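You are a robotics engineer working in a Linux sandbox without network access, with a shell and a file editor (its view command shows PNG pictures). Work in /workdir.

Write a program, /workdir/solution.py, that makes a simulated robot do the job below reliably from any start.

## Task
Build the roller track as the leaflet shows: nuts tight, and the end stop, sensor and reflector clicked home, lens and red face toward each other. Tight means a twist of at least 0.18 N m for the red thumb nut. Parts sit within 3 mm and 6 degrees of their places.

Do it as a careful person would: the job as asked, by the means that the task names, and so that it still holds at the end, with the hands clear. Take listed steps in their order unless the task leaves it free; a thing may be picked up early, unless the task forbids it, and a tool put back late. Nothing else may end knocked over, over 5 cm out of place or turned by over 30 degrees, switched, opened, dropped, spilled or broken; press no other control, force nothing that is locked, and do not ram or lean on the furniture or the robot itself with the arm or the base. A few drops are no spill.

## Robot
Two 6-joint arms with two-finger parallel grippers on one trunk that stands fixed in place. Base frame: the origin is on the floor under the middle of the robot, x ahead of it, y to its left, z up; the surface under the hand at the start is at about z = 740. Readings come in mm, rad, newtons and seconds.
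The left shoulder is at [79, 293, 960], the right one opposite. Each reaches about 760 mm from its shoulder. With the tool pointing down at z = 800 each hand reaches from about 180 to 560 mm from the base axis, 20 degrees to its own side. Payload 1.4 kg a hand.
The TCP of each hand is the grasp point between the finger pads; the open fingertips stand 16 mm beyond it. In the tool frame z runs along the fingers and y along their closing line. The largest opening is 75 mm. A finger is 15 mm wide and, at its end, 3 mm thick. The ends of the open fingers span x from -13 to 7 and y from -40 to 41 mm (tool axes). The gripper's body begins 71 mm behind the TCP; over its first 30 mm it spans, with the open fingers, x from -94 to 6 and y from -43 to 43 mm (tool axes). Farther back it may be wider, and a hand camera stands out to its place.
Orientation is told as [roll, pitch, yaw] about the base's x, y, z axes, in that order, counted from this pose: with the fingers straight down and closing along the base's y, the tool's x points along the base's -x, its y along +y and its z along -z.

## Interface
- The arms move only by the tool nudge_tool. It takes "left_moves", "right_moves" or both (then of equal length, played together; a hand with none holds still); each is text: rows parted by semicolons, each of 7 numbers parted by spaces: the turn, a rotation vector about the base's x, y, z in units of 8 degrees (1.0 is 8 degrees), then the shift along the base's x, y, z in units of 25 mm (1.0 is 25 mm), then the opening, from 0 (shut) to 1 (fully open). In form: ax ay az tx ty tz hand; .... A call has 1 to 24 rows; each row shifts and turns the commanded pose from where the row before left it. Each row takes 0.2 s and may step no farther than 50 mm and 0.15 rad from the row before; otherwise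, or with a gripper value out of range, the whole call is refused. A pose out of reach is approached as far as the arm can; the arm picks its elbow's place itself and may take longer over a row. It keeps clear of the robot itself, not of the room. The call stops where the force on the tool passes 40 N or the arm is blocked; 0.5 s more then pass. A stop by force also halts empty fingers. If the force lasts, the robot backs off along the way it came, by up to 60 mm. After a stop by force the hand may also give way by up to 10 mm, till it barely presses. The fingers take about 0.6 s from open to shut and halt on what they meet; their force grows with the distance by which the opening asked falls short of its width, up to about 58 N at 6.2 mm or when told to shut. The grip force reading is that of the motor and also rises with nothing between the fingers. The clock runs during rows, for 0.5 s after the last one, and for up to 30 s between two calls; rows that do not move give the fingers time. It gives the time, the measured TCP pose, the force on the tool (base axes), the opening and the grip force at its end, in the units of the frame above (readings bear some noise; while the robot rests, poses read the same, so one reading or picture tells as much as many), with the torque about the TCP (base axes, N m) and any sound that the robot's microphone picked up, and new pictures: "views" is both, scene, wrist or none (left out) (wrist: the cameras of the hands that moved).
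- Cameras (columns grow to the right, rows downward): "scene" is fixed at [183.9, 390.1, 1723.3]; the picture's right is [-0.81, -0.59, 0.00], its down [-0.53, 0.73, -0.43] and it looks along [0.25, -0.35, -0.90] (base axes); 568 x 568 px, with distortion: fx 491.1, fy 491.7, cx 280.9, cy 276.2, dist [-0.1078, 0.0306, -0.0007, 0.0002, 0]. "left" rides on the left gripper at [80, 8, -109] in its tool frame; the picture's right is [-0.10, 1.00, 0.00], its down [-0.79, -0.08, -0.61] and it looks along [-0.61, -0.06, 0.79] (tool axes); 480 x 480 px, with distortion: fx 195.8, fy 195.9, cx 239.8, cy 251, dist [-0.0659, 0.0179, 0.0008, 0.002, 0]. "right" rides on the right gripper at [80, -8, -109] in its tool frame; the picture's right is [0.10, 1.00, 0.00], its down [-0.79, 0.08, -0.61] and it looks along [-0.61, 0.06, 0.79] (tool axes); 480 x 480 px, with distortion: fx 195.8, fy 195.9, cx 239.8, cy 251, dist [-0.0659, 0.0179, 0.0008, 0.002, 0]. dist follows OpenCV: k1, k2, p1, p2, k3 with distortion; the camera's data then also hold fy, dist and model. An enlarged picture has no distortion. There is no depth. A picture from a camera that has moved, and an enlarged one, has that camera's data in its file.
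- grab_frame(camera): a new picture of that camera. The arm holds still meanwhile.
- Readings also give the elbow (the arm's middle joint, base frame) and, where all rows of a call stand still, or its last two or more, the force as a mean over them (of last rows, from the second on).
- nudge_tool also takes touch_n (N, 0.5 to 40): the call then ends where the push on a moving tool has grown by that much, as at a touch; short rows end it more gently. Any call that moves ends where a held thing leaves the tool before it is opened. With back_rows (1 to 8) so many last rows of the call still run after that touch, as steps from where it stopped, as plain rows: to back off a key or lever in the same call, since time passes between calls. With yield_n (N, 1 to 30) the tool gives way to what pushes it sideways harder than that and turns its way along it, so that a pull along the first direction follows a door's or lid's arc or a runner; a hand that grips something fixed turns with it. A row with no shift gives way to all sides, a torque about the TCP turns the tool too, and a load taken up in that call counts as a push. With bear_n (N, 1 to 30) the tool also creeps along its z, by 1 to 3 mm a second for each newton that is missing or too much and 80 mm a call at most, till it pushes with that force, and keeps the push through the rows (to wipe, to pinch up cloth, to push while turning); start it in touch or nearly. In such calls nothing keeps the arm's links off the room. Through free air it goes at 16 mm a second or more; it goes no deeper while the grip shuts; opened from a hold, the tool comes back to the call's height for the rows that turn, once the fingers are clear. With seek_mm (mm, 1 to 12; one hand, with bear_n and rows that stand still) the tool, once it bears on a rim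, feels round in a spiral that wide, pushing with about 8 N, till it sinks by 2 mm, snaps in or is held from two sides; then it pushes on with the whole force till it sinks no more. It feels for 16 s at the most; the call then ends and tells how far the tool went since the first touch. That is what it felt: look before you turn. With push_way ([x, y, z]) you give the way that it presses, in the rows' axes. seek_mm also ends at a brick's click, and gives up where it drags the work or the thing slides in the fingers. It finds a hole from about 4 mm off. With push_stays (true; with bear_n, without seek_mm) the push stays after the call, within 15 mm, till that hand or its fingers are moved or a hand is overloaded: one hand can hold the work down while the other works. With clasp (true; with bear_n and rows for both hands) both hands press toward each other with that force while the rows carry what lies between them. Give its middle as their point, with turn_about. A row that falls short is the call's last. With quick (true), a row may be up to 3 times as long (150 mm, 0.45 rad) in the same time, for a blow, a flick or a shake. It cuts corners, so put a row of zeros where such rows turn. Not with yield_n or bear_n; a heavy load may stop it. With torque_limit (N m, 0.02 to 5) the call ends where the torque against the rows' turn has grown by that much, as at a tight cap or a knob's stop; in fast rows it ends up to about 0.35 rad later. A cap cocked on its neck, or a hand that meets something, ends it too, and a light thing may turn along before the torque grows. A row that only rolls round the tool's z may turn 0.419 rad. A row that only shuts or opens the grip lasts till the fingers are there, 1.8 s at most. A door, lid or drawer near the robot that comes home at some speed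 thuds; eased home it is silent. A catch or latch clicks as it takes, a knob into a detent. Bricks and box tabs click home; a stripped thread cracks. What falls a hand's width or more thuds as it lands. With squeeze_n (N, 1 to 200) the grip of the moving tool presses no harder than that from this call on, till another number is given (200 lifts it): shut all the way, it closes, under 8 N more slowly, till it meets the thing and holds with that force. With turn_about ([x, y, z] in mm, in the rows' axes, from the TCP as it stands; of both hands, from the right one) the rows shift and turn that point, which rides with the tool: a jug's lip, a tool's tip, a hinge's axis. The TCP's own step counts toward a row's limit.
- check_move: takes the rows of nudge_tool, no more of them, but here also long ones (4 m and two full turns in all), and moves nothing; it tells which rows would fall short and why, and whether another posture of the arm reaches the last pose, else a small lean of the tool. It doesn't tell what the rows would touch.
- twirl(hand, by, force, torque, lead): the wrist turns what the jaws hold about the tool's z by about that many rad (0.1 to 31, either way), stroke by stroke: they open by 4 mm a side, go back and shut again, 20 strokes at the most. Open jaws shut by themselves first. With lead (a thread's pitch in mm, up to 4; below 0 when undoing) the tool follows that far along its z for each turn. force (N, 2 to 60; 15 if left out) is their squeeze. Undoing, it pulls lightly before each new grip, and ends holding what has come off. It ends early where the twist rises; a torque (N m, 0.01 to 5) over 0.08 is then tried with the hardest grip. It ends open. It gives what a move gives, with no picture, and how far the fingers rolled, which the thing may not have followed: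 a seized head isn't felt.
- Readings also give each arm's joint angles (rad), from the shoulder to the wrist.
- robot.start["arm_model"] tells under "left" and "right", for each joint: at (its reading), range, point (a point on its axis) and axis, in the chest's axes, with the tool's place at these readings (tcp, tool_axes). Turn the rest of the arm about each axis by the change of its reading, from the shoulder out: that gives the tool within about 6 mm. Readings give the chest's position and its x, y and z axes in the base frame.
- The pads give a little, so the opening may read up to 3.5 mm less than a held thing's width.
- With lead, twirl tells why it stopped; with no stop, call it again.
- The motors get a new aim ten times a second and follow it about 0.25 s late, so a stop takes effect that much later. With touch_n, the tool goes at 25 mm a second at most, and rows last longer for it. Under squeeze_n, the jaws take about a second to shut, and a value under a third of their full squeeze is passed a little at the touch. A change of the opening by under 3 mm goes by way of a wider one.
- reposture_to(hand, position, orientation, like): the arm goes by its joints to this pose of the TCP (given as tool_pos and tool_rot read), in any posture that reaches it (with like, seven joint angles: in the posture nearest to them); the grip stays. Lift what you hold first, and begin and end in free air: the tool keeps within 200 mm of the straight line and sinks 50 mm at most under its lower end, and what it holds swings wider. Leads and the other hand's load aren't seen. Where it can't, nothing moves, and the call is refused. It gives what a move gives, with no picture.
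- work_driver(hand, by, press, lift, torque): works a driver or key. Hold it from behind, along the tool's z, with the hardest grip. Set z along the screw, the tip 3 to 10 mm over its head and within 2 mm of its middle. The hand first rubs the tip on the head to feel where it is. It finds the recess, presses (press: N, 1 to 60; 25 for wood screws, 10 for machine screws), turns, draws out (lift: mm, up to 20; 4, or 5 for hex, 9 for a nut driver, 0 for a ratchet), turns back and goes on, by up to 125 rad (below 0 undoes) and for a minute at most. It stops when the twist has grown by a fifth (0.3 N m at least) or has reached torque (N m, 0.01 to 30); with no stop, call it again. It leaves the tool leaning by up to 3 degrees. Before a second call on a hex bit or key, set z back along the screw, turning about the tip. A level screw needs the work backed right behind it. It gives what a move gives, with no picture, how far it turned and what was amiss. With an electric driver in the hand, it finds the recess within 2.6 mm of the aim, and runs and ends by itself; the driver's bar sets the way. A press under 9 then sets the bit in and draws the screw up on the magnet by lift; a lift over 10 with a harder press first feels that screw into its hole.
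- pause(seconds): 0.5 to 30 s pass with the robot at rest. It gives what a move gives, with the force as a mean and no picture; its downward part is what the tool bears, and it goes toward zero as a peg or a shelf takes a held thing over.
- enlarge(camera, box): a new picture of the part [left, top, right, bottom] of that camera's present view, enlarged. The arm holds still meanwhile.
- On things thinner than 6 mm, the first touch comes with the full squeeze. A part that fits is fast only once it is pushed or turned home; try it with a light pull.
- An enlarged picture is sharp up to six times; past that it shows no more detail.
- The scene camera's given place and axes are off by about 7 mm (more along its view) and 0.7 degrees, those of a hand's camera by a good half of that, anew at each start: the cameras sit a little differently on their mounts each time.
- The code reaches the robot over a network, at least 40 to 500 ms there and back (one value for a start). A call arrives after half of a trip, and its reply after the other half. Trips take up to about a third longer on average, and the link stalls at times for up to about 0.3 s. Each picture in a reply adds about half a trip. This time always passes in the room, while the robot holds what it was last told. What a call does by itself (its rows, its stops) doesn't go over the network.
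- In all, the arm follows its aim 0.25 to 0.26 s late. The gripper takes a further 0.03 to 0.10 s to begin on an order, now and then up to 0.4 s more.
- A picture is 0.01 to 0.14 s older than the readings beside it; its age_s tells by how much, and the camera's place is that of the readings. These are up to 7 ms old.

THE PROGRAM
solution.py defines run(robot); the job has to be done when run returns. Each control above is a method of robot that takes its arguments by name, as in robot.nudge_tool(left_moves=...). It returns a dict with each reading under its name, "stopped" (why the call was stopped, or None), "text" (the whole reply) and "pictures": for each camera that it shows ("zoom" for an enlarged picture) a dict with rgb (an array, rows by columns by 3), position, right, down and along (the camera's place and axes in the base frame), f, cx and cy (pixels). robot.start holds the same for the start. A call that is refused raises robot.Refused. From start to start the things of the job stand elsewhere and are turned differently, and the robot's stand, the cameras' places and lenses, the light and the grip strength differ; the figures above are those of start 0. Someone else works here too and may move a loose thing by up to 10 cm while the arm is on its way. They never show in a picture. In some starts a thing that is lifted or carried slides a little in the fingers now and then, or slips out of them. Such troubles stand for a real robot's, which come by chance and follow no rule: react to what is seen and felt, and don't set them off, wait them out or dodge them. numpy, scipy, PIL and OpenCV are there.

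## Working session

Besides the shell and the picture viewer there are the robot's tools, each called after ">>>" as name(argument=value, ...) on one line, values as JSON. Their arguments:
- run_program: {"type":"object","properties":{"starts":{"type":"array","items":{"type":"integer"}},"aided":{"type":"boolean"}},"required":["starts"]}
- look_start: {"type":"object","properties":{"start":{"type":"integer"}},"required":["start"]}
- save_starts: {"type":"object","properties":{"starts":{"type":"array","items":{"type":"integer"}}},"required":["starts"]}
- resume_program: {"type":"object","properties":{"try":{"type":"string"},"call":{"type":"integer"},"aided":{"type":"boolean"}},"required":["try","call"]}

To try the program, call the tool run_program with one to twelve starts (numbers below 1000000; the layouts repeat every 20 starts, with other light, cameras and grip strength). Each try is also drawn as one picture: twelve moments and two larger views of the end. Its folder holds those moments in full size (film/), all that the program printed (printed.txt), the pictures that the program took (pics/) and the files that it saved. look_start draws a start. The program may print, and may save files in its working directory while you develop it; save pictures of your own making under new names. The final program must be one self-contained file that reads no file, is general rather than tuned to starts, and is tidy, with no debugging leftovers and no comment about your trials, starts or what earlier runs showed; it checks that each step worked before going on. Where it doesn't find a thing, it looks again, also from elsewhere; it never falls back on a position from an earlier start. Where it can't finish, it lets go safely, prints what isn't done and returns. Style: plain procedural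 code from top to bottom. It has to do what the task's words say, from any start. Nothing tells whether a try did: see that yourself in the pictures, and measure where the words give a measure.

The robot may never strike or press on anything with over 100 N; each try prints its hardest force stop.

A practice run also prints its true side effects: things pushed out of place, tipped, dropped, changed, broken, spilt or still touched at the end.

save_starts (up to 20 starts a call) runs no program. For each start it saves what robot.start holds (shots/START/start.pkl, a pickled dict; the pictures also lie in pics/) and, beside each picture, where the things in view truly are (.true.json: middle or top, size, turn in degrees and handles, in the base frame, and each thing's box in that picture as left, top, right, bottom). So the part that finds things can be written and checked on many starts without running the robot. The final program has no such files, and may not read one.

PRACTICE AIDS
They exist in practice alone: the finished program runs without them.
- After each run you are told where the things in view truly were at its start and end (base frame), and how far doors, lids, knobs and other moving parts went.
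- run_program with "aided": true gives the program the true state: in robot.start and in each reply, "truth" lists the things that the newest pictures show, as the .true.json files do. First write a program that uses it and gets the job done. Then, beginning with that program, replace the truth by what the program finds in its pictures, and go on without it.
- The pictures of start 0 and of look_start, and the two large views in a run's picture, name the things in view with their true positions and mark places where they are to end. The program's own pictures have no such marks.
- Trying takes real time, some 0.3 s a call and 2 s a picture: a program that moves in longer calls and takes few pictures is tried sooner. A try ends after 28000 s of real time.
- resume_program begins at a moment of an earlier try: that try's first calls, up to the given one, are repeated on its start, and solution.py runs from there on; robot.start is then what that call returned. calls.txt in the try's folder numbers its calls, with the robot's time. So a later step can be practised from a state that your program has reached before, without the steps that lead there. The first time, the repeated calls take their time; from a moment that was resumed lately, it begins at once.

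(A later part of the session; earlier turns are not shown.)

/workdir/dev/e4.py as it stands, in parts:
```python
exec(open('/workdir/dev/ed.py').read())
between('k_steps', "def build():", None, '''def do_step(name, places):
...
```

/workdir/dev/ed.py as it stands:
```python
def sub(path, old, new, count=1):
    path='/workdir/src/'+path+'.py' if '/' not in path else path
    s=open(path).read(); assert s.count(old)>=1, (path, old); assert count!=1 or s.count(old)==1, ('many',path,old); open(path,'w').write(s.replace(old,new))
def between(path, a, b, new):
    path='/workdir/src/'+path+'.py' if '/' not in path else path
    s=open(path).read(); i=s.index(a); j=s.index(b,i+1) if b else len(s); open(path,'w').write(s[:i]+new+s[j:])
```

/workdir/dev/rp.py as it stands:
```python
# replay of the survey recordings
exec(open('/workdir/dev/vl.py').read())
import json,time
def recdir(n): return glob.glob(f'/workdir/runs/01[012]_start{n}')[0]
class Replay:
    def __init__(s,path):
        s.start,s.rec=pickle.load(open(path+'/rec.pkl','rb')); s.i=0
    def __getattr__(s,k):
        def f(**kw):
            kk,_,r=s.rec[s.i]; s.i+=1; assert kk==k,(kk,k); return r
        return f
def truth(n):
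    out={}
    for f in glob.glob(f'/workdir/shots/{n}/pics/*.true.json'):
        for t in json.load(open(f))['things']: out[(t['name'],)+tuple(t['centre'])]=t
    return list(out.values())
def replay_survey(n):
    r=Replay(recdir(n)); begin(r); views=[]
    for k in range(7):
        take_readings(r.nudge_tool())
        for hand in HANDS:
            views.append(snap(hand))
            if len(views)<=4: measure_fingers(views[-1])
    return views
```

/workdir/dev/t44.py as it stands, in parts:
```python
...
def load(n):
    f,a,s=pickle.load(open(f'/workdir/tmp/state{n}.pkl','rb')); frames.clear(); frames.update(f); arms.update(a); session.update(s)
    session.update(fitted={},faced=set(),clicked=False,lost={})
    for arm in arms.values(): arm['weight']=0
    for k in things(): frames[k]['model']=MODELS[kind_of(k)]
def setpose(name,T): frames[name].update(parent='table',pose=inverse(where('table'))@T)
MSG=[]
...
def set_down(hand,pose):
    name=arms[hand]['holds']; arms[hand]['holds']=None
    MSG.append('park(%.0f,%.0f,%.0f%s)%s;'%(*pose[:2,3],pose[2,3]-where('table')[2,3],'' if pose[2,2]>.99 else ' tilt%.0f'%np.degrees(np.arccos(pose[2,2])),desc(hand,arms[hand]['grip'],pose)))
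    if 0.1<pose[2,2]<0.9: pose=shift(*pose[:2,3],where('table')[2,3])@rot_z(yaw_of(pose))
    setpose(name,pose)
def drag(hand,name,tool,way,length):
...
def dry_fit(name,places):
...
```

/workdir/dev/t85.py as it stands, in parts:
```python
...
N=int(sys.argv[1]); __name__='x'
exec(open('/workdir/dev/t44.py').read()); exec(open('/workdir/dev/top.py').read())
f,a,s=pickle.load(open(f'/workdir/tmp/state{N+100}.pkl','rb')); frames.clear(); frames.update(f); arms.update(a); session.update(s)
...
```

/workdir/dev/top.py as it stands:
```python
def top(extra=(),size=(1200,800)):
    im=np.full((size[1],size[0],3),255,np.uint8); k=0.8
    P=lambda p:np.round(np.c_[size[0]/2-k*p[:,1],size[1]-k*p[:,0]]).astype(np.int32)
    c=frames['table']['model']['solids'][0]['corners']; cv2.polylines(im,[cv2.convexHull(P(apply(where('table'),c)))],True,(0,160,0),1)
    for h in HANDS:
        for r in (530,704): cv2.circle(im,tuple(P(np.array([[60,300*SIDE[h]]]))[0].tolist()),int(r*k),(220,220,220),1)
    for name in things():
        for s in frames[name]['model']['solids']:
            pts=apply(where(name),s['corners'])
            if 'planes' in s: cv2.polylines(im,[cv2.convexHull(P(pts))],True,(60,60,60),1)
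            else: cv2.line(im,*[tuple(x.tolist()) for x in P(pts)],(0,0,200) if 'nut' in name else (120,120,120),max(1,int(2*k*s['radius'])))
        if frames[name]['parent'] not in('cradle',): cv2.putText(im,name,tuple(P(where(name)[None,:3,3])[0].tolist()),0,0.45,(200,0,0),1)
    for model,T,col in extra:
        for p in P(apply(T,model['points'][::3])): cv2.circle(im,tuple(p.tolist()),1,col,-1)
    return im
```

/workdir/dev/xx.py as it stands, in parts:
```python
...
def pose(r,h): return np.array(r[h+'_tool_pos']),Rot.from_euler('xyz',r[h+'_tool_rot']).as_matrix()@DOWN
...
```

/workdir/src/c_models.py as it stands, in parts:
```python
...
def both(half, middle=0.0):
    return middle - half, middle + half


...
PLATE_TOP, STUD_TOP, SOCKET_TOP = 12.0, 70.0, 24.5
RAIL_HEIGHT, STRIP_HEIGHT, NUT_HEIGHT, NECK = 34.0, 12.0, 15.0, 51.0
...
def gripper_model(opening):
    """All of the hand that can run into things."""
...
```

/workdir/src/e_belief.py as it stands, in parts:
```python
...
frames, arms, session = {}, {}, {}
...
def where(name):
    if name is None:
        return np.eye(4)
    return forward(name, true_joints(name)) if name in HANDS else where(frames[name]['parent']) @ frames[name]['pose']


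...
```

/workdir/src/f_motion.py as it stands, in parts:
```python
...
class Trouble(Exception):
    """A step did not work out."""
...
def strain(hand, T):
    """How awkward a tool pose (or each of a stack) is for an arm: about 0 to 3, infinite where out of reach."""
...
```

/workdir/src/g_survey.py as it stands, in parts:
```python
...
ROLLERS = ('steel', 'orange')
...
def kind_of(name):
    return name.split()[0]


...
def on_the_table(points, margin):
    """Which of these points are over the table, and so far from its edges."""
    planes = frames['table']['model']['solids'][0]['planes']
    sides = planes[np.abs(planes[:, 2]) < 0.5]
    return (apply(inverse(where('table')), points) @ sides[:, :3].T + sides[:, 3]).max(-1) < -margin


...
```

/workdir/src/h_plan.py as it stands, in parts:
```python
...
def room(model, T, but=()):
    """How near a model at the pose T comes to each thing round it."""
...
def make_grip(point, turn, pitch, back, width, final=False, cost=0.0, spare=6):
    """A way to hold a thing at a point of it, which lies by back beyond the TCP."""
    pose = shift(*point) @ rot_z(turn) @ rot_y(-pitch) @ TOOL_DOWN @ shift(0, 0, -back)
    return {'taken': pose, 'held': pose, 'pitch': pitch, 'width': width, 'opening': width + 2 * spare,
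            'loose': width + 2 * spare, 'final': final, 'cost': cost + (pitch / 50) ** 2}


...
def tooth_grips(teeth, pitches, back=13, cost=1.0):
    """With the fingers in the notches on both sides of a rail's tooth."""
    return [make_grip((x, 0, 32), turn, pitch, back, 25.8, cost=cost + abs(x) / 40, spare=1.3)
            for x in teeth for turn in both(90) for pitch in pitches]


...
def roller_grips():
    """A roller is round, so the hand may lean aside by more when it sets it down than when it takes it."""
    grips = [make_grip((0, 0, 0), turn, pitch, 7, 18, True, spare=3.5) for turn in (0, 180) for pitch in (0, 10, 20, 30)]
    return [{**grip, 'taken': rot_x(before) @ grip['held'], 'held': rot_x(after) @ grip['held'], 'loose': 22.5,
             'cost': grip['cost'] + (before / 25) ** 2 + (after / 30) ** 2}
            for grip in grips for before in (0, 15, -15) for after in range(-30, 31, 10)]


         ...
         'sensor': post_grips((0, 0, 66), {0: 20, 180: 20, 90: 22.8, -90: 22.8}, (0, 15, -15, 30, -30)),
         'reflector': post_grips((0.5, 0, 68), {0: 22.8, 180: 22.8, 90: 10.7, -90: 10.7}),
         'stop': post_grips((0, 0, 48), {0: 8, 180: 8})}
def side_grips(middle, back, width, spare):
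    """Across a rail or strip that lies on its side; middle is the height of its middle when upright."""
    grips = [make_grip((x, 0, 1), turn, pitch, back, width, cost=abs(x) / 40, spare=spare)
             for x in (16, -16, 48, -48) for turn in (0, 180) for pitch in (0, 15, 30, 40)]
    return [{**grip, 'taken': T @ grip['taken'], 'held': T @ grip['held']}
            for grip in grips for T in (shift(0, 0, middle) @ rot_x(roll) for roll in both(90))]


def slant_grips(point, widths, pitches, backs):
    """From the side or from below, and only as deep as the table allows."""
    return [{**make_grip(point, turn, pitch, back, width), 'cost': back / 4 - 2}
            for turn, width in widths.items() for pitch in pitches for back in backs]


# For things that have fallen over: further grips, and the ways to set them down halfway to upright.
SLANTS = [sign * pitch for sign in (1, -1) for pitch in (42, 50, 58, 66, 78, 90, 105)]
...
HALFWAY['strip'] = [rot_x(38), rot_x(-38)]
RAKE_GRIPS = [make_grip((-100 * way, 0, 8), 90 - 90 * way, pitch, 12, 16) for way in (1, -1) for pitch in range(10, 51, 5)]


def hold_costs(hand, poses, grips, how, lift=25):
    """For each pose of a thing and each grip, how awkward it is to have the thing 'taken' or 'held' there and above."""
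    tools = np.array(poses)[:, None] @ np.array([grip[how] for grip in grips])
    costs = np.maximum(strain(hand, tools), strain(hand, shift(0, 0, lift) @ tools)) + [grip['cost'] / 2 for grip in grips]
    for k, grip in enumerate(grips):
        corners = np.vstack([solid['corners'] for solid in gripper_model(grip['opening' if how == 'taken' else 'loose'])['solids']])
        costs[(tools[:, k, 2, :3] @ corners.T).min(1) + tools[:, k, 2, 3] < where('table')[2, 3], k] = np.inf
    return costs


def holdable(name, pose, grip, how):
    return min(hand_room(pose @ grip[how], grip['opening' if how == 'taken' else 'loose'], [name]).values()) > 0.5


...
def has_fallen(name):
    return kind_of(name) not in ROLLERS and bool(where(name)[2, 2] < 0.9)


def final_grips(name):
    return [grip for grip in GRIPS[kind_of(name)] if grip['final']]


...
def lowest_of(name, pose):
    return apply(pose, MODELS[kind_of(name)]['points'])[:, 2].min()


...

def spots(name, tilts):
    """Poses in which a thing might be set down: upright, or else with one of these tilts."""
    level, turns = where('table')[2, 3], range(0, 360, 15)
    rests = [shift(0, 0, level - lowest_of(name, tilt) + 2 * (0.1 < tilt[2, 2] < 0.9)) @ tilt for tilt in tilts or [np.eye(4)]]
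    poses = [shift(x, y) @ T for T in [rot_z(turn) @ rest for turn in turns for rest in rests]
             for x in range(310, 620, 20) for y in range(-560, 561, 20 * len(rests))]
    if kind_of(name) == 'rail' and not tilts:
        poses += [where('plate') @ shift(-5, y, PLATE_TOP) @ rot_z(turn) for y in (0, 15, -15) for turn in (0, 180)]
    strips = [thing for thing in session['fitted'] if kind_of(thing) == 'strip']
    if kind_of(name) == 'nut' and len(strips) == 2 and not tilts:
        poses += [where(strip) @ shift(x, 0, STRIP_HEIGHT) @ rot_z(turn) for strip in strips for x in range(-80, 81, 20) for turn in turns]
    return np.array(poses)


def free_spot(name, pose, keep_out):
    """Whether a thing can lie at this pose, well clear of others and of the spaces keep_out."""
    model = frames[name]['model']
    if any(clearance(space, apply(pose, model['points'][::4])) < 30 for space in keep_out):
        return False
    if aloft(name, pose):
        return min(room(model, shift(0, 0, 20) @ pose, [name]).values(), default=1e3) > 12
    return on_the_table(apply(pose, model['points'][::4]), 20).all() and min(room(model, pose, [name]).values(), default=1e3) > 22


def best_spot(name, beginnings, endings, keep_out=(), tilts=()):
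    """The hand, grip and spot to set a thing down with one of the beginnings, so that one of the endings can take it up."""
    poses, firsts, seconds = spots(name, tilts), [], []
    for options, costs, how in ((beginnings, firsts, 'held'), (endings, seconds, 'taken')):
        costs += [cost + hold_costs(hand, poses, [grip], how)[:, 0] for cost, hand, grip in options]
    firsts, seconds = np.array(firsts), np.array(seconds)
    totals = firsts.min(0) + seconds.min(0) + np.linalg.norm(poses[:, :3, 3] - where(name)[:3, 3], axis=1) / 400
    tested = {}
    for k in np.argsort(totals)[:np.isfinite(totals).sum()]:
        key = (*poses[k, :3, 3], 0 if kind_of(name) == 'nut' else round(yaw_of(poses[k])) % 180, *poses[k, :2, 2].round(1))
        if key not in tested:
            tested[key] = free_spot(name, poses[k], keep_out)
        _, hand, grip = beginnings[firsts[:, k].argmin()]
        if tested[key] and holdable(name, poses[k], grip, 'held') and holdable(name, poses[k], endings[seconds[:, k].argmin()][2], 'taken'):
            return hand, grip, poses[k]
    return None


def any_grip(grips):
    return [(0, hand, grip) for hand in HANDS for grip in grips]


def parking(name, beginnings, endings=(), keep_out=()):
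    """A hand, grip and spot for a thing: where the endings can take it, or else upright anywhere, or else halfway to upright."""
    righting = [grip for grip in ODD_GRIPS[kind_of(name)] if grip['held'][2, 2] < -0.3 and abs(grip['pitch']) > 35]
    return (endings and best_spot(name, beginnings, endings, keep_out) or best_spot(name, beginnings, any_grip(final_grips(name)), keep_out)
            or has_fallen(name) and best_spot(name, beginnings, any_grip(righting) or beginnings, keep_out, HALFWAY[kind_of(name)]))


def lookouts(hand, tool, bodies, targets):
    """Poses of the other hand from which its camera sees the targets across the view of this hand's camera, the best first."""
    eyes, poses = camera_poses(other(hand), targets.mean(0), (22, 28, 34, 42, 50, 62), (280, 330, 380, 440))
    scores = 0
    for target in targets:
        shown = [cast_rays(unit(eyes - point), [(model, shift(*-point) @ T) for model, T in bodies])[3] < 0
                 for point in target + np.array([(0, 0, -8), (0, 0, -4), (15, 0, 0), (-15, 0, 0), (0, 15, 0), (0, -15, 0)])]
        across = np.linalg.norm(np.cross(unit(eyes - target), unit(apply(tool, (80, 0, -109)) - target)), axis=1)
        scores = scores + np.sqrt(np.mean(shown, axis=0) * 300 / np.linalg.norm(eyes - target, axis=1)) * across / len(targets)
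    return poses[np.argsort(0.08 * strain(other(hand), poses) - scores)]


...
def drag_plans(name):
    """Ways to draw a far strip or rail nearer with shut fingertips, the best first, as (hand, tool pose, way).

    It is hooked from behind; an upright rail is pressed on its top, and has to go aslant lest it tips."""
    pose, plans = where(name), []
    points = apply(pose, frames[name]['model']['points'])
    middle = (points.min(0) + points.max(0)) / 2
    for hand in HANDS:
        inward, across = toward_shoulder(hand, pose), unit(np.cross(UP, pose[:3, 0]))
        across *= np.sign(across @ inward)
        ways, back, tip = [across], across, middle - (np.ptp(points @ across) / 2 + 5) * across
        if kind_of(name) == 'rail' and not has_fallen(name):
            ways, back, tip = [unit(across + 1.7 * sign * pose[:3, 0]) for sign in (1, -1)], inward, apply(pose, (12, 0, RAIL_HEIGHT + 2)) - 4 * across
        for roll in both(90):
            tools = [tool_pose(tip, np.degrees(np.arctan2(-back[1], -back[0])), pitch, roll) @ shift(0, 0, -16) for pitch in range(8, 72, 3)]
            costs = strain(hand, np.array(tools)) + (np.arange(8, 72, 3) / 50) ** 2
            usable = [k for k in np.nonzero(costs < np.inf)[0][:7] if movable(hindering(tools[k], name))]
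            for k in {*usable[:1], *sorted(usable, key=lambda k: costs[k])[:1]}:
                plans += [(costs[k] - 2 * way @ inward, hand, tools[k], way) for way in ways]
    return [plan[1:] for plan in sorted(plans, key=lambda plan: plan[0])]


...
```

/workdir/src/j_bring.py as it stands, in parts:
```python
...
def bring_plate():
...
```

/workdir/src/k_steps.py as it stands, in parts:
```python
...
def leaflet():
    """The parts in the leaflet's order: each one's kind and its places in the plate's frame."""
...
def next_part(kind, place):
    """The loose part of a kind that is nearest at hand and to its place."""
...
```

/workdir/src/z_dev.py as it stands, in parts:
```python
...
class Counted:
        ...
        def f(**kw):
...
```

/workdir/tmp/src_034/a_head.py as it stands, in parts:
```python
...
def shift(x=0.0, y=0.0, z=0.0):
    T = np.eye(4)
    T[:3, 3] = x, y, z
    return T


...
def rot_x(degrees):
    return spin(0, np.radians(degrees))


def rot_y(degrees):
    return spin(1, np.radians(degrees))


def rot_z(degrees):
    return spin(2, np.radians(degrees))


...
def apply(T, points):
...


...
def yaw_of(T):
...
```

```bash
cd /workdir && python - <<'EOF'
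exec(open('dev/ed.py').read())
sub('h_plan','''    """A roller is round, so the hand may lean aside by more when it sets it down than when it takes it."""
    grips = [make_grip((0, 0, 0), turn, pitch, 7, 18, True, spare=3.5) for turn in (0, 180) for pitch in (0, 10, 20, 30)]
''','''    """A roller is round, so the hand may lean aside by more when it sets it down than when it takes it."""
    grips = [make_grip((0, 0, 0), turn, pitch, back, 18, True, (back - 7) / 3, 3.5)
             for turn in (0, 180) for pitch in (0, 10, 20, 30) for back in (7, 11)]
''')
between('h_plan','# For things that have fallen over','RAKE_GRIPS','''# For things that have fallen over: further grips, tilts from which they drop upright, and tilts halfway to upright.
SLANTS = [sign * pitch for sign in (1, -1) for pitch in (42, 50, 58, 66, 78, 90, 105)]
ODD_GRIPS = {'rail': tooth_grips(both(16), (-55, -50, -45, -40, -30, -15, 55, 60, 66), 14) + side_grips(17, 11, 34, 6),
             'strip': side_grips(6, 13, 12, 3), 'steel': [], 'orange': [],
             'nut': slant_grips((0, 0, 9), {90: 25.4, -90: 25.4}, range(-180, 180, 6), (11, 14.5)),
             'sensor': slant_grips((0, 0, 66), {0: 20, 180: 20, 90: 22.8, -90: 22.8}, SLANTS, (11,)),
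             'reflector': slant_grips((0.5, 0, 68), {0: 22.8, 180: 22.8, 90: 10.7, -90: 10.7}, SLANTS, (11, 15.5)),
             'stop': slant_grips((0, 0, 46), {90: 50, -90: 50}, SLANTS, (11, 16.5)) + slant_grips((0, 0, 46), {0: 8, 180: 8}, SLANTS, (8,))}
ODD_GRIPS['rail'] += [{**grip, 'taken': T @ grip['taken'], 'held': T @ grip['held']}
                      for grip in bar_grips(22, 6, 30) for T in [shift(0, 0, RAIL_HEIGHT) @ rot_x(180)] if not grip['final']]
ODD_GRIPS['nut'] += [{**grip, 'taken': rot_z(turn) @ grip['held']}
                     for grip in ODD_GRIPS['nut'] if 130 < abs(grip['pitch']) < 145 for turn in range(20, 180, 20)]
LEANING = {'rail': 12, 'strip': 38, 'nut': 20}
HALFWAY = {'rail': (90, 125), 'strip': (90,), 'nut': (98,), 'stop': (90,), 'sensor': (90,), 'reflector': (90,)}
''')
between('h_plan','def hold_costs(','def holdable(','''def hand_height(tools, opening):
    """How high the hand's lowest corner is over the table, at a tool pose or each of a stack."""
    corners = np.vstack([solid['corners'] for solid in gripper_model(opening)['solids']])
    return (tools[..., 2, :3] @ corners.T).min(-1) + tools[..., 2, 3] - where('table')[2, 3]


def hold_costs(hand, poses, grips, how, lift=25):
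    """For each pose of a thing and each grip, how awkward it is to have the thing 'taken' or 'held' there and above."""
    tools = np.array(poses)[:, None] @ np.array([grip[how] for grip in grips])
    costs = np.maximum(strain(hand, tools), strain(hand, shift(0, 0, lift) @ tools)) + [grip['cost'] / 2 for grip in grips]
    for k, grip in enumerate(grips):
        costs[hand_height(tools[:, k], grip['opening' if how == 'taken' else 'loose']) <= 0.5, k] = np.inf
    return costs


''')
between('h_plan','def spots(','def free_spot(','''def resting(name, tilts):
    """A thing's poses on the table with these tilts to either side; upright if there are none."""
    axes = (rot_x, rot_y) if name in ('sensor', 'reflector') else (rot_x,)
    poses = [axis(sign * tilt) for tilt in tilts for axis in axes for sign in (1, -1)] or [np.eye(4)]
    return [shift(0, 0, where('table')[2, 3] - lowest_of(name, pose) + 2 * (0.1 < abs(pose[2, 2]) < 0.99)) @ pose for pose in poses]


def spots(name, tilts):
    """Poses in which a thing might be set down: upright, or else with one of these tilts."""
    turns, rests = range(0, 360, 15), resting(name, tilts)
    poses = [shift(x, y) @ T for T in [rot_z(turn) @ rest for turn in turns for rest in rests]
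             for x in range(310, 620, 20) for y in range(-560, 561, 10 * len(rests) + 10)]
    if kind_of(name) == 'rail' and not tilts:
        poses += [where('plate') @ shift(-5, y, PLATE_TOP) @ rot_z(turn) for y in (0, 15, -15) for turn in (0, 180)]
    strips = [thing for thing in session['fitted'] if kind_of(thing) == 'strip']
    if kind_of(name) == 'nut' and len(strips) == 2 and not tilts:
        poses += [where(strip) @ shift(x, 0, STRIP_HEIGHT) @ rot_z(turn) for strip in strips for x in range(-80, 81, 20) for turn in turns]
    return np.array(poses)


''')
between('h_plan','def parking(','def lookouts(','''def parking(name, beginnings, endings=(), keep_out=()):
    """A hand, grip and spot for a thing: where the endings can take it, or else upright anywhere, or else nearer to upright."""
    kind, anywhere = kind_of(name), any_grip(final_grips(name))
    plan = endings and best_spot(name, beginnings, endings, keep_out) or best_spot(name, beginnings, anywhere, keep_out)
    if plan or not has_fallen(name):
        return plan
    leaning = [LEANING[kind]] if kind in LEANING else []
    righting = [grip for grip in ODD_GRIPS[kind] if np.array_equal(grip['taken'], grip['held'])
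                and hand_height(np.array(resting(name, leaning)) @ grip['held'], grip['loose']).max() > 2]
    return (leaning and best_spot(name, beginnings, (), keep_out, leaning)
            or best_spot(name, beginnings, any_grip(righting), keep_out, HALFWAY[kind][:1])
            or best_spot(name, beginnings, (), keep_out, HALFWAY[kind]))


''')
between('h_plan','def best_spot(','def any_grip(','''def best_spot(name, beginnings, endings, keep_out=(), tilts=()):
    """The hand, grip and spot to set a thing down with one of the beginnings, so that one of the endings, if any, can take it up."""
    poses, tested = spots(name, tilts), {}
    firsts, seconds = (np.array([cost + hold_costs(hand, poses, [grip], how)[:, 0] for cost, hand, grip in options] or [np.zeros(len(poses))])
                       for options, how in ((beginnings, 'held'), (endings, 'taken')))
    totals = firsts.min(0) + seconds.min(0) + np.linalg.norm(poses[:, :3, 3] - where(name)[:3, 3], axis=1) / 400
    for k in np.argsort(totals)[:np.isfinite(totals).sum()]:
        key = (*poses[k, :3, 3], 0 if kind_of(name) == 'nut' else round(yaw_of(poses[k])) % 180, *poses[k, :2, 2].round(1))
        if key not in tested:
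            tested[key] = free_spot(name, poses[k], keep_out)
        _, hand, grip = beginnings[firsts[:, k].argmin()]
        if tested[key] and holdable(name, poses[k], grip, 'held'):
            if not endings or holdable(name, poses[k], endings[seconds[:, k].argmin()][2], 'taken'):
                return hand, grip, poses[k]
    return None


''')
sub('dev/t44.py',"    if 0.1<pose[2,2]<0.9: pose=shift(*pose[:2,3],where('table')[2,3])@rot_z(yaw_of(pose))\n","""    if 0.7<pose[2,2]: pose=shift(*pose[:2,3],where('table')[2,3]+9*(kind_of(name) in ROLLERS))@rot_z(yaw_of(pose))
    elif abs(pose[2,2])>0.05:
        tilt=rot_x(90*np.sign(pose[2,1])); pose=shift(*pose[:2,3],where('table')[2,3]-lowest_of(name,tilt))@rot_z(yaw_of(pose))@tilt
""")
EOF
cat > dev/t86.py <<'EOF'
import sys
NS=list(map(int,sys.argv[1].split(','))); KS=sys.argv[2].split(','); __name__='x'
exec(open('/workdir/dev/t44.py').read()); exec(open('/workdir/dev/top.py').read())
POST={'rail':[rot_x(90),rot_x(-90),rot_x(180)],'strip':[rot_x(90)],'nut':[rot_x(180),rot_x(90),rot_x(42)],'stop':[rot_x(90),rot_x(-90),rot_y(90)],
      'sensor':[rot_x(95),rot_y(-97),rot_y(100)],'reflector':[rot_y(90),rot_y(-90),rot_x(97)],'steel':[np.eye(4)]*2,'orange':[np.eye(4)]}
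ORDER=[k for k,p in leaflet()]
def stage(N,kind):
    # everything before this kind fitted by decree
    load(N); bring_plate()
    for k,places in leaflet():
        if k==kind: return places
        name=next_part(k,places[0]); frames[name].update(parent='plate',pose=places[0]); session['fitted'][name]=places[0]
for N in NS:
  for kind,tilts in POST.items():
    if kind not in KS: continue
    places=stage(N,kind); name=next_part(kind,places[0]); snapf=pickle.dumps(({k:(f['parent'],f['pose']) for k,f in frames.items()},session['fitted']))
    for i,tilt in enumerate(tilts):
        rng=np.random.default_rng([N,i]); fr,ft=pickle.loads(snapf); session['fitted']=ft
        for k,(p,T) in fr.items(): frames[k].update(parent=p,pose=T)
        o=where(name); bar=kind in('rail','strip')
        for _ in range(500):
            xy=o[:2,3]+rng.uniform(0,0.7)**2*(where('plate')-o)[:2,3]+rng.normal(0,25,2)
            T=shift(*xy,where('table')[2,3]-lowest_of(name,tilt))@rot_z(yaw_of(o)+rng.normal(0,12) if bar else rng.uniform(0,360))@tilt
            if min(room(frames[name]['model'],T,[name]).values(),default=1e3)>6 and on_the_table(apply(T,frames[name]['model']['points']),0).all(): break
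        setpose(name,T); MSG.clear(); t=time.time(); im=top()
        dry_fit(name,places); m=' '.join(MSG); print('L',N,name,'up',tilt[2,:3].round(1),xy.round(),m.replace(name+':',''),'%.0fs'%(time.time()-t),flush=True)
        if '!!!' in m: cv2.imwrite(f'tmp/fail_{N}_{kind}_{i}.png',im)
EOF
rm -f tmp/fail_*; timeout 570 python dev/t86.py 5,9,13 rail,strip,steel,orange,stop > tmp/o1 2>&1 & timeout 570 python dev/t86.py 5,9,13 nut,sensor,reflector > tmp/o2 2>&1; wait; cut -c1-300 tmp/o1 tmp/o2
```

```text
L 5 rail 1 up [0. 1. 0.] [541. 411.] l15/0.1 park(530,390,8 tilt90)l15/0.1; l15/0.1 park(530,390,8 tilt90)l15/0.1; l15/0.1 park(530,390,8 tilt90)l15/0.1; l15/0.1 park(530,390,8 tilt90)l15/0.1; l15/0.1 park(530,390,8 tilt90)l15/0.1; l15/0.1 park(530,390,8 tilt90)l15/0.1; l15/0.1 park(530,390,8 tilt90
L 5 rail 1 up [ 0. -1.  0.] [533. 404.] l-50t/0.1 park(610,280,4 tilt12)l-50t/0.4; l20/0.0 -> l20/0.1 18s
L 5 rail 1 up [ 0.  0. -1.] [533. 416.] l0/0.0 park(610,40,28 tilt125)l0/0.1; drag40@47/0.2; l40/1.5 park(610,190,8 tilt90)l40/0.1; l30/0.1 park(610,190,8 tilt90)l30/0.1; l30/0.1 park(610,190,8 tilt90)l30/0.1; l30/0.1 park(610,190,8 tilt90)l30/0.1; l30/0.1 park(610,190,8 tilt90)l30/0.1; l30/0.1 park
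L 5 strip 2 up [0. 1. 0.] [ 595. -423.] drag40@17/0.0; r0/0.3 park(550,-500,7 tilt38)r0/0.2; r30/0.1 -> r30/0.2 3s
L 5 stop up [0. 1. 0.] [ 463. -236.] r90/0.1 park(510,-230,4 tilt90)r90/0.0; r-58/0.2 park(510,-220,0)r-58/0.3; r10/0.0 -> r10/0.0 3s
L 5 stop up [ 0. -1.  0.] [ 462. -250.] r90/0.0 park(510,-230,4 tilt90)r90/0.0; r-58/0.2 park(510,-220,0)r-58/0.3; r10/0.0 -> r10/0.0 3s
L 5 stop up [-1.  0.  0.] [ 459. -294.] !!!there is no way to fetch the stop 2s
L 5 steel 5 up [0. 0. 1.] [420. 232.] l10/0.0LEAN10 -> l10/0.0 2s
L 5 steel 5 up [0. 0. 1.] [333. 266.] l10/0.2LEAN10 -> l10/0.0 2s
L 5 orange 1 up [0. 0. 1.] [399. 227.] l20/0.0LEAN10 -> l20/0.1 3s
L 9 rail 1 up [0. 1. 0.] [657. 440.] drag80@38/0.0; drag20@20/0.0; l30/1.8 park(510,540,8 tilt90)l30/0.1; l15/0.0 park(510,540,8 tilt90)l15/0.0; l15/0.0 park(510,540,8 tilt90)l15/0.0; l15/0.0 park(510,540,8 tilt90)l15/0.0; l15/0.0 park(510,540,8 tilt90)l15/0.0; l15/0.0 park(510,540,8 tilt90)l15/0.0;
L 9 rail 1 up [ 0. -1.  0.] [635. 437.] l-55t/0.1 park(590,520,0)l-55t/0.5; l30/0.1 -> l30/0.1 2s
L 9 rail 1 up [ 0.  0. -1.] [566. 345.] l0/0.1 park(590,340,28 tilt125)l0/0.0; drag20@17/0.0; l30/1.3 park(570,550,8 tilt90)l30/0.1; l-40t/0.3 park(530,520,0)l-40t/0.3; l20/0.0 -> l20/0.1 13s
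L 9 strip 1 up [0. 1. 0.] [ 647. -344.] r40/1.9 park(610,-500,8 tilt90)r40/0.0; r30/0.0 park(610,-500,8 tilt90)r30/0.0; r30/0.0 park(610,-500,8 tilt90)r30/0.0; r30/0.0 park(610,-500,8 tilt90)r30/0.0; r30/0.0 park(610,-500,8 tilt90)r30/0.0; r30/0.0 park(610,-500,8 tilt90)r30/0.0; r30/0.0 park(610,-50
L 9 stop up [0. 1. 0.] [ 514. -385.] r105/0.1 park(510,-410,4 tilt90)r105/0.1; r50/0.2 park(510,-440,0)r50/0.0; r0/0.0 -> r0/0.0 3s
L 9 stop up [ 0. -1.  0.] [ 600. -280.] !!!there is no way to fetch the stop 0s
L 9 stop up [-1.  0.  0.] [ 578. -308.] !!!there is no way to fetch the stop 3s
L 5 nut 3 up [ 0.  0. -1.] [ 348. -248.] r-144/0.2 park(330,-260,17 tilt98)r-144/0.2; r54/0.1 park(383,10,58)r54/0.2; !!!there is no way to fetch the nut 3 41s
L 5 nut 3 up [0. 1. 0.] [ 344. -185.] r-66/0.7 park(508,-27,58)r-66/1.2; !!!there is no way to fetch the nut 3 10s
L 5 nut 3 up [0.  0.7 0.7] [ 337. -188.] r-36/0.0 park(384,-30,58)r-36/0.2; !!!there is no way to fetch the nut 3 12s
L 5 sensor up [ 0.   1.  -0.1] [ 450. -400.] r90/0.0 park(450,-410,10 tilt90)r90/0.0; r50/0.2 park(510,-420,0)r50/0.0; r0/0.0 -> r0/0.0 17s
L 5 sensor up [ 1.   0.  -0.1] [ 456. -372.] r-66/0.3 park(450,-380,0)r-66/0.3; r0/0.0 -> r0/0.0 4s
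L 5 sensor up [-1.   0.  -0.2] [ 436. -336.] r58/0.2 park(490,-320,0)r58/0.3; r0/0.0 -> r0/0.0 4s
L 5 reflector up [-1.  0.  0.] [ 344. -152.] r-58/0.8 park(310,-160,0)r-58/0.2; r30/0.2 -> r30/0.1 1s
L 5 reflector up [1. 0. 0.] [ 358. -158.] r-90/0.0 park(310,-160,6 tilt90)r-90/0.2; r58/0.2 park(550,-180,0)r58/0.0; r30/0.0 -> r30/0.1 11s
L 5 reflector up [ 0.   1.  -0.1] [ 459. -159.] r72/2.2 park(510,-180,0)r72/0.3; r30/0.1 -> r30/0.1 1s
L 9 nut 2 up [ 0.  0. -1.] [ 353. -365.] r144/0.1 park(370,-380,17 tilt98)r144/0.2; r54/0.1 park(382,-16,58)r54/0.2; !!!there is no way to fetch the nut 2 35s
L 9 nut 2 up [0. 1. 0.] [ 359. -186.] sensor:r0/0.0 park(370,-260,0)r0/0.0; r96/0.0 park(370,-200,17 tilt98)r96/0.0; r66/0.1 park(382,-16,58)r66/0.3; !!!there is no way to fetch the nut 2 39s
L 9 nut 2 up [0.  0.7 0.7] [ 417. -288.] r30/0.0 park(382,-16,58)r30/0.0; !!!there is no way to fetch the nut 2 12s
L 9 sensor up [ 0.   1.  -0.1] [ 416. -158.] r-66/0.9 park(390,-240,0)r-66/0.4; r0/0.0 -> r0/0.0 5s
L 9 sensor up [ 1.   0.  -0.1] [ 394. -191.] r58/0.2 park(390,-200,0)r58/0.3; r0/0.0 -> r0/0.0 3s
L 9 sensor up [-1.   0.  -0.2] [ 400. -158.] r-58/0.2 park(390,-180,0)r-58/0.3; r0/0.0 -> r0/0.0 3s
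L 9 reflector up [-1.  0.  0.] [ 464. -161.] r-58/0.3 park(390,-200,0)r-58/0.3; r30/0.1 -> r30/0.1 1s
L 9 reflector up [1. 0. 0.] [ 469. -175.] r-66/0.0 park(410,-180,0)r-66/0.3; r30/0.2 -> r30/0.1 1s
L 9 reflector up [ 0.   1.  -0.1] [ 524. -184.] !!!there is no way to fetch the reflector 0s
L 13 nut 2 up [ 0.  0. -1.] [294. -97.] r-144/0.2LEAN60 park(310,-320,17 tilt98)r-144/0.3; r72/0.1 park(379,-43,58)r72/0.5; !!!there is no way to fetch the nut 2 28s
L 13 nut 2 up [0. 1. 0.] [ 331. -233.] sensor:r0/0.0 park(330,-300,0)r0/0.0; r96/0.0 park(310,-230,17 tilt98)r96/0.0; r60/0.0 park(379,-23,58)r60/0.3; !!!there is no way to fetch the nut 2 33s
L 13 nut 2 up [0.  0.7 0.7] [ 303. -155.] l0/0.6 -> l0/0.0 1s
L 13 sensor up [ 0.   1.  -0.1] [ 330. -221.] r58/0.2 park(350,-200,0)r58/0.3; r0/0.0 -> r0/0.2 3s
L 13 sensor up [ 1.   0.  -0.1] [ 321. -298.] r58/0.2 park(350,-200,0)r58/0.3; r0/0.0 -> r0/0.0 5s
L 13 sensor up [-1.   0.  -0.2] [ 343. -299.] r-66/0.5 park(350,-280,0)r-66/0.3; r0/0.0 -> r0/0.0 4s
L 13 reflector up [-1.  0.  0.] [ 428. -193.] r90/0.0 park(490,-210,6 tilt90)r90/0.0; r-50/0.2 park(490,-280,0)r-50/0.2; r30/0.2 -> r30/0.1 9s
L 13 reflector up [1. 0. 0.] [ 411. -177.] r90/0.0 park(490,-210,6 tilt90)r90/0.0; r58/0.2 park(550,-200,0)r58/0.0; r30/0.0 -> r30/0.1 7s
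L 13 reflector up [ 0.   1.  -0.1] [ 436. -273.] r105/0.0 park(490,-260,11 tilt90)r105/0.1; r50/0.2 park(530,-300,0)r50/0.0; r30/0.2 -> r30/0.1 9s
```

```bash
cd /workdir && python - <<'EOF'
exec(open('dev/ed.py').read())
sub('dev/t44.py',"    if 0.7<pose[2,2]: pose","    if 0.7<pose[2,2]<0.999: pose")
sub('dev/t44.py',"    elif abs(pose[2,2])>0.05:","    elif 0.05<abs(pose[2,2])<0.999:")
sub('h_plan',"""    if kind_of(name) == 'rail' and not tilts:
""","""    if kind_of(name) == 'rail' and not has_fallen(name):
""")
sub('h_plan',"""len(strips) == 2 and not tilts:""","""len(strips) == 2 and not has_fallen(name):""")
EOF
cat > dev/t87.py <<'EOF'
src=open('/workdir/dev/t86.py').read()
src=src.replace("for N in NS:","""_bs=best_spot
def best_spot(name,b,e,k=(),tilts=()):
    t=time.time(); r=_bs(name,b,e,k,tilts); print('   best_spot',name,[(x[1][0],x[2]['pitch'],round(x[2]['width'])) for x in b][:12],len(e),tilts,bool(r),'%.1fs'%(time.time()-t))
    if len(MSG)>5: raise Trouble('stop')
    return r
for N in NS:""").replace("for i,tilt in enumerate(tilts):","for i,tilt in enumerate(tilts):\n        if i!=int(sys.argv[3]): continue")
exec(src)
EOF
python dev/t87.py 5 rail 0 | cut -c1-260
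```

```text
   best_spot rail 1 [('l', 15, 34), ('l', 15, 34), ('l', 30, 34), ('l', 30, 34), ('l', 40, 34), ('l', 15, 34), ('l', 40, 34), ('l', 0, 34), ('l', 0, 34), ('l', 30, 34), ('l', 30, 34), ('l', 0, 34)] 12 () False 0.5s
   best_spot rail 1 [('l', 15, 34), ('l', 15, 34), ('l', 30, 34), ('l', 30, 34), ('l', 40, 34), ('l', 15, 34), ('l', 40, 34), ('l', 0, 34), ('l', 0, 34), ('l', 30, 34), ('l', 30, 34), ('l', 0, 34)] 20 () False 0.6s
   best_spot rail 1 [('l', 15, 34), ('l', 15, 34), ('l', 30, 34), ('l', 30, 34), ('l', 40, 34), ('l', 15, 34), ('l', 40, 34), ('l', 0, 34), ('l', 0, 34), ('l', 30, 34), ('l', 30, 34), ('l', 0, 34)] 0 [12] False 0.4s
   best_spot rail 1 [('l', 15, 34), ('l', 15, 34), ('l', 30, 34), ('l', 30, 34), ('l', 40, 34), ('l', 15, 34), ('l', 40, 34), ('l', 0, 34), ('l', 0, 34), ('l', 30, 34), ('l', 30, 34), ('l', 0, 34)] 72 (90,) False 11.0s
   best_spot rail 1 [('l', 15, 34), ('l', 15, 34), ('l', 30, 34), ('l', 30, 34), ('l', 40, 34), ('l', 15, 34), ('l', 40, 34), ('l', 0, 34), ('l', 0, 34), ('l', 30, 34), ('l', 30, 34), ('l', 0, 34)] 0 (90, 125) True 0.7s
   best_spot rail 1 [('l', 15, 34), ('l', 15, 34), ('l', 0, 34), ('l', 30, 34), ('l', 30, 34), ('l', 0, 34), ('l', 40, 34), ('l', 15, 34), ('l', 40, 34), ('l', 0, 34), ('l', 0, 34), ('l', 15, 34)] 12 () False 0.5s
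   best_spot rail 1 [('l', 15, 34), ('l', 15, 34), ('l', 0, 34), ('l', 30, 34), ('l', 30, 34), ('l', 0, 34), ('l', 40, 34), ('l', 15, 34), ('l', 40, 34), ('l', 0, 34), ('l', 0, 34), ('l', 15, 34)] 20 () False 0.7s
   best_spot rail 1 [('l', 15, 34), ('l', 15, 34), ('l', 0, 34), ('l', 30, 34), ('l', 30, 34), ('l', 0, 34), ('l', 40, 34), ('l', 15, 34), ('l', 40, 34), ('l', 0, 34), ('l', 0, 34), ('l', 15, 34)] 0 [12] False 0.4s
   best_spot rail 1 [('l', 15, 34), ('l', 15, 34), ('l', 0, 34), ('l', 30, 34), ('l', 30, 34), ('l', 0, 34), ('l', 40, 34), ('l', 15, 34), ('l', 40, 34), ('l', 0, 34), ('l', 0, 34), ('l', 15, 34)] 72 (90,) False 11.7s
   best_spot rail 1 [('l', 15, 34), ('l', 15, 34), ('l', 0, 34), ('l', 30, 34), ('l', 30, 34), ('l', 0, 34), ('l', 40, 34), ('l', 15, 34), ('l', 40, 34), ('l', 0, 34), ('l', 0, 34), ('l', 15, 34)] 0 (90, 125) True 0.5s
   best_spot rail 1 [('l', 15, 34), ('l', 15, 34), ('l', 0, 34), ('l', 30, 34), ('l', 30, 34), ('l', 0, 34), ('l', 40, 34), ('l', 15, 34), ('l', 40, 34), ('l', 0, 34), ('l', 0, 34), ('l', 15, 34)] 12 () False 0.5s
   best_spot rail 1 [('l', 15, 34), ('l', 15, 34), ('l', 0, 34), ('l', 30, 34), ('l', 30, 34), ('l', 0, 34), ('l', 40, 34), ('l', 15, 34), ('l', 40, 34), ('l', 0, 34), ('l', 0, 34), ('l', 15, 34)] 20 () False 0.5s
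   best_spot rail 1 [('l', 15, 34), ('l', 15, 34), ('l', 0, 34), ('l', 30, 34), ('l', 30, 34), ('l', 0, 34), ('l', 40, 34), ('l', 15, 34), ('l', 40, 34), ('l', 0, 34), ('l', 0, 34), ('l', 15, 34)] 0 [12] False 0.4s
   best_spot rail 1 [('l', 15, 34), ('l', 15, 34), ('l', 0, 34), ('l', 30, 34), ('l', 30, 34), ('l', 0, 34), ('l', 40, 34), ('l', 15, 34), ('l', 40, 34), ('l', 0, 34), ('l', 0, 34), ('l', 15, 34)] 72 (90,) False 11.1s
   best_spot rail 1 [('l', 15, 34), ('l', 15, 34), ('l', 0, 34), ('l', 30, 34), ('l', 30, 34), ('l', 0, 34), ('l', 40, 34), ('l', 15, 34), ('l', 40, 34), ('l', 0, 34), ('l', 0, 34), ('l', 15, 34)] 0 (90, 125) True 0.6s
   best_spot rail 1 [('l', 15, 34), ('l', 15, 34), ('l', 0, 34), ('l', 30, 34), ('l', 30, 34), ('l', 0, 34), ('l', 40, 34), ('l', 15, 34), ('l', 40, 34), ('l', 0, 34), ('l', 0, 34), ('l', 15, 34)] 12 () False 0.6s
L 5 rail 1 up [0. 1. 0.] [541. 411.] l15/0.1 park(530,390,8 tilt90)l15/0.1; l15/0.1 park(530,390,8 tilt90)l15/0.1; l15/0.1 park(530,390,8 tilt90)l15/0.1; !!!stop 42s
```

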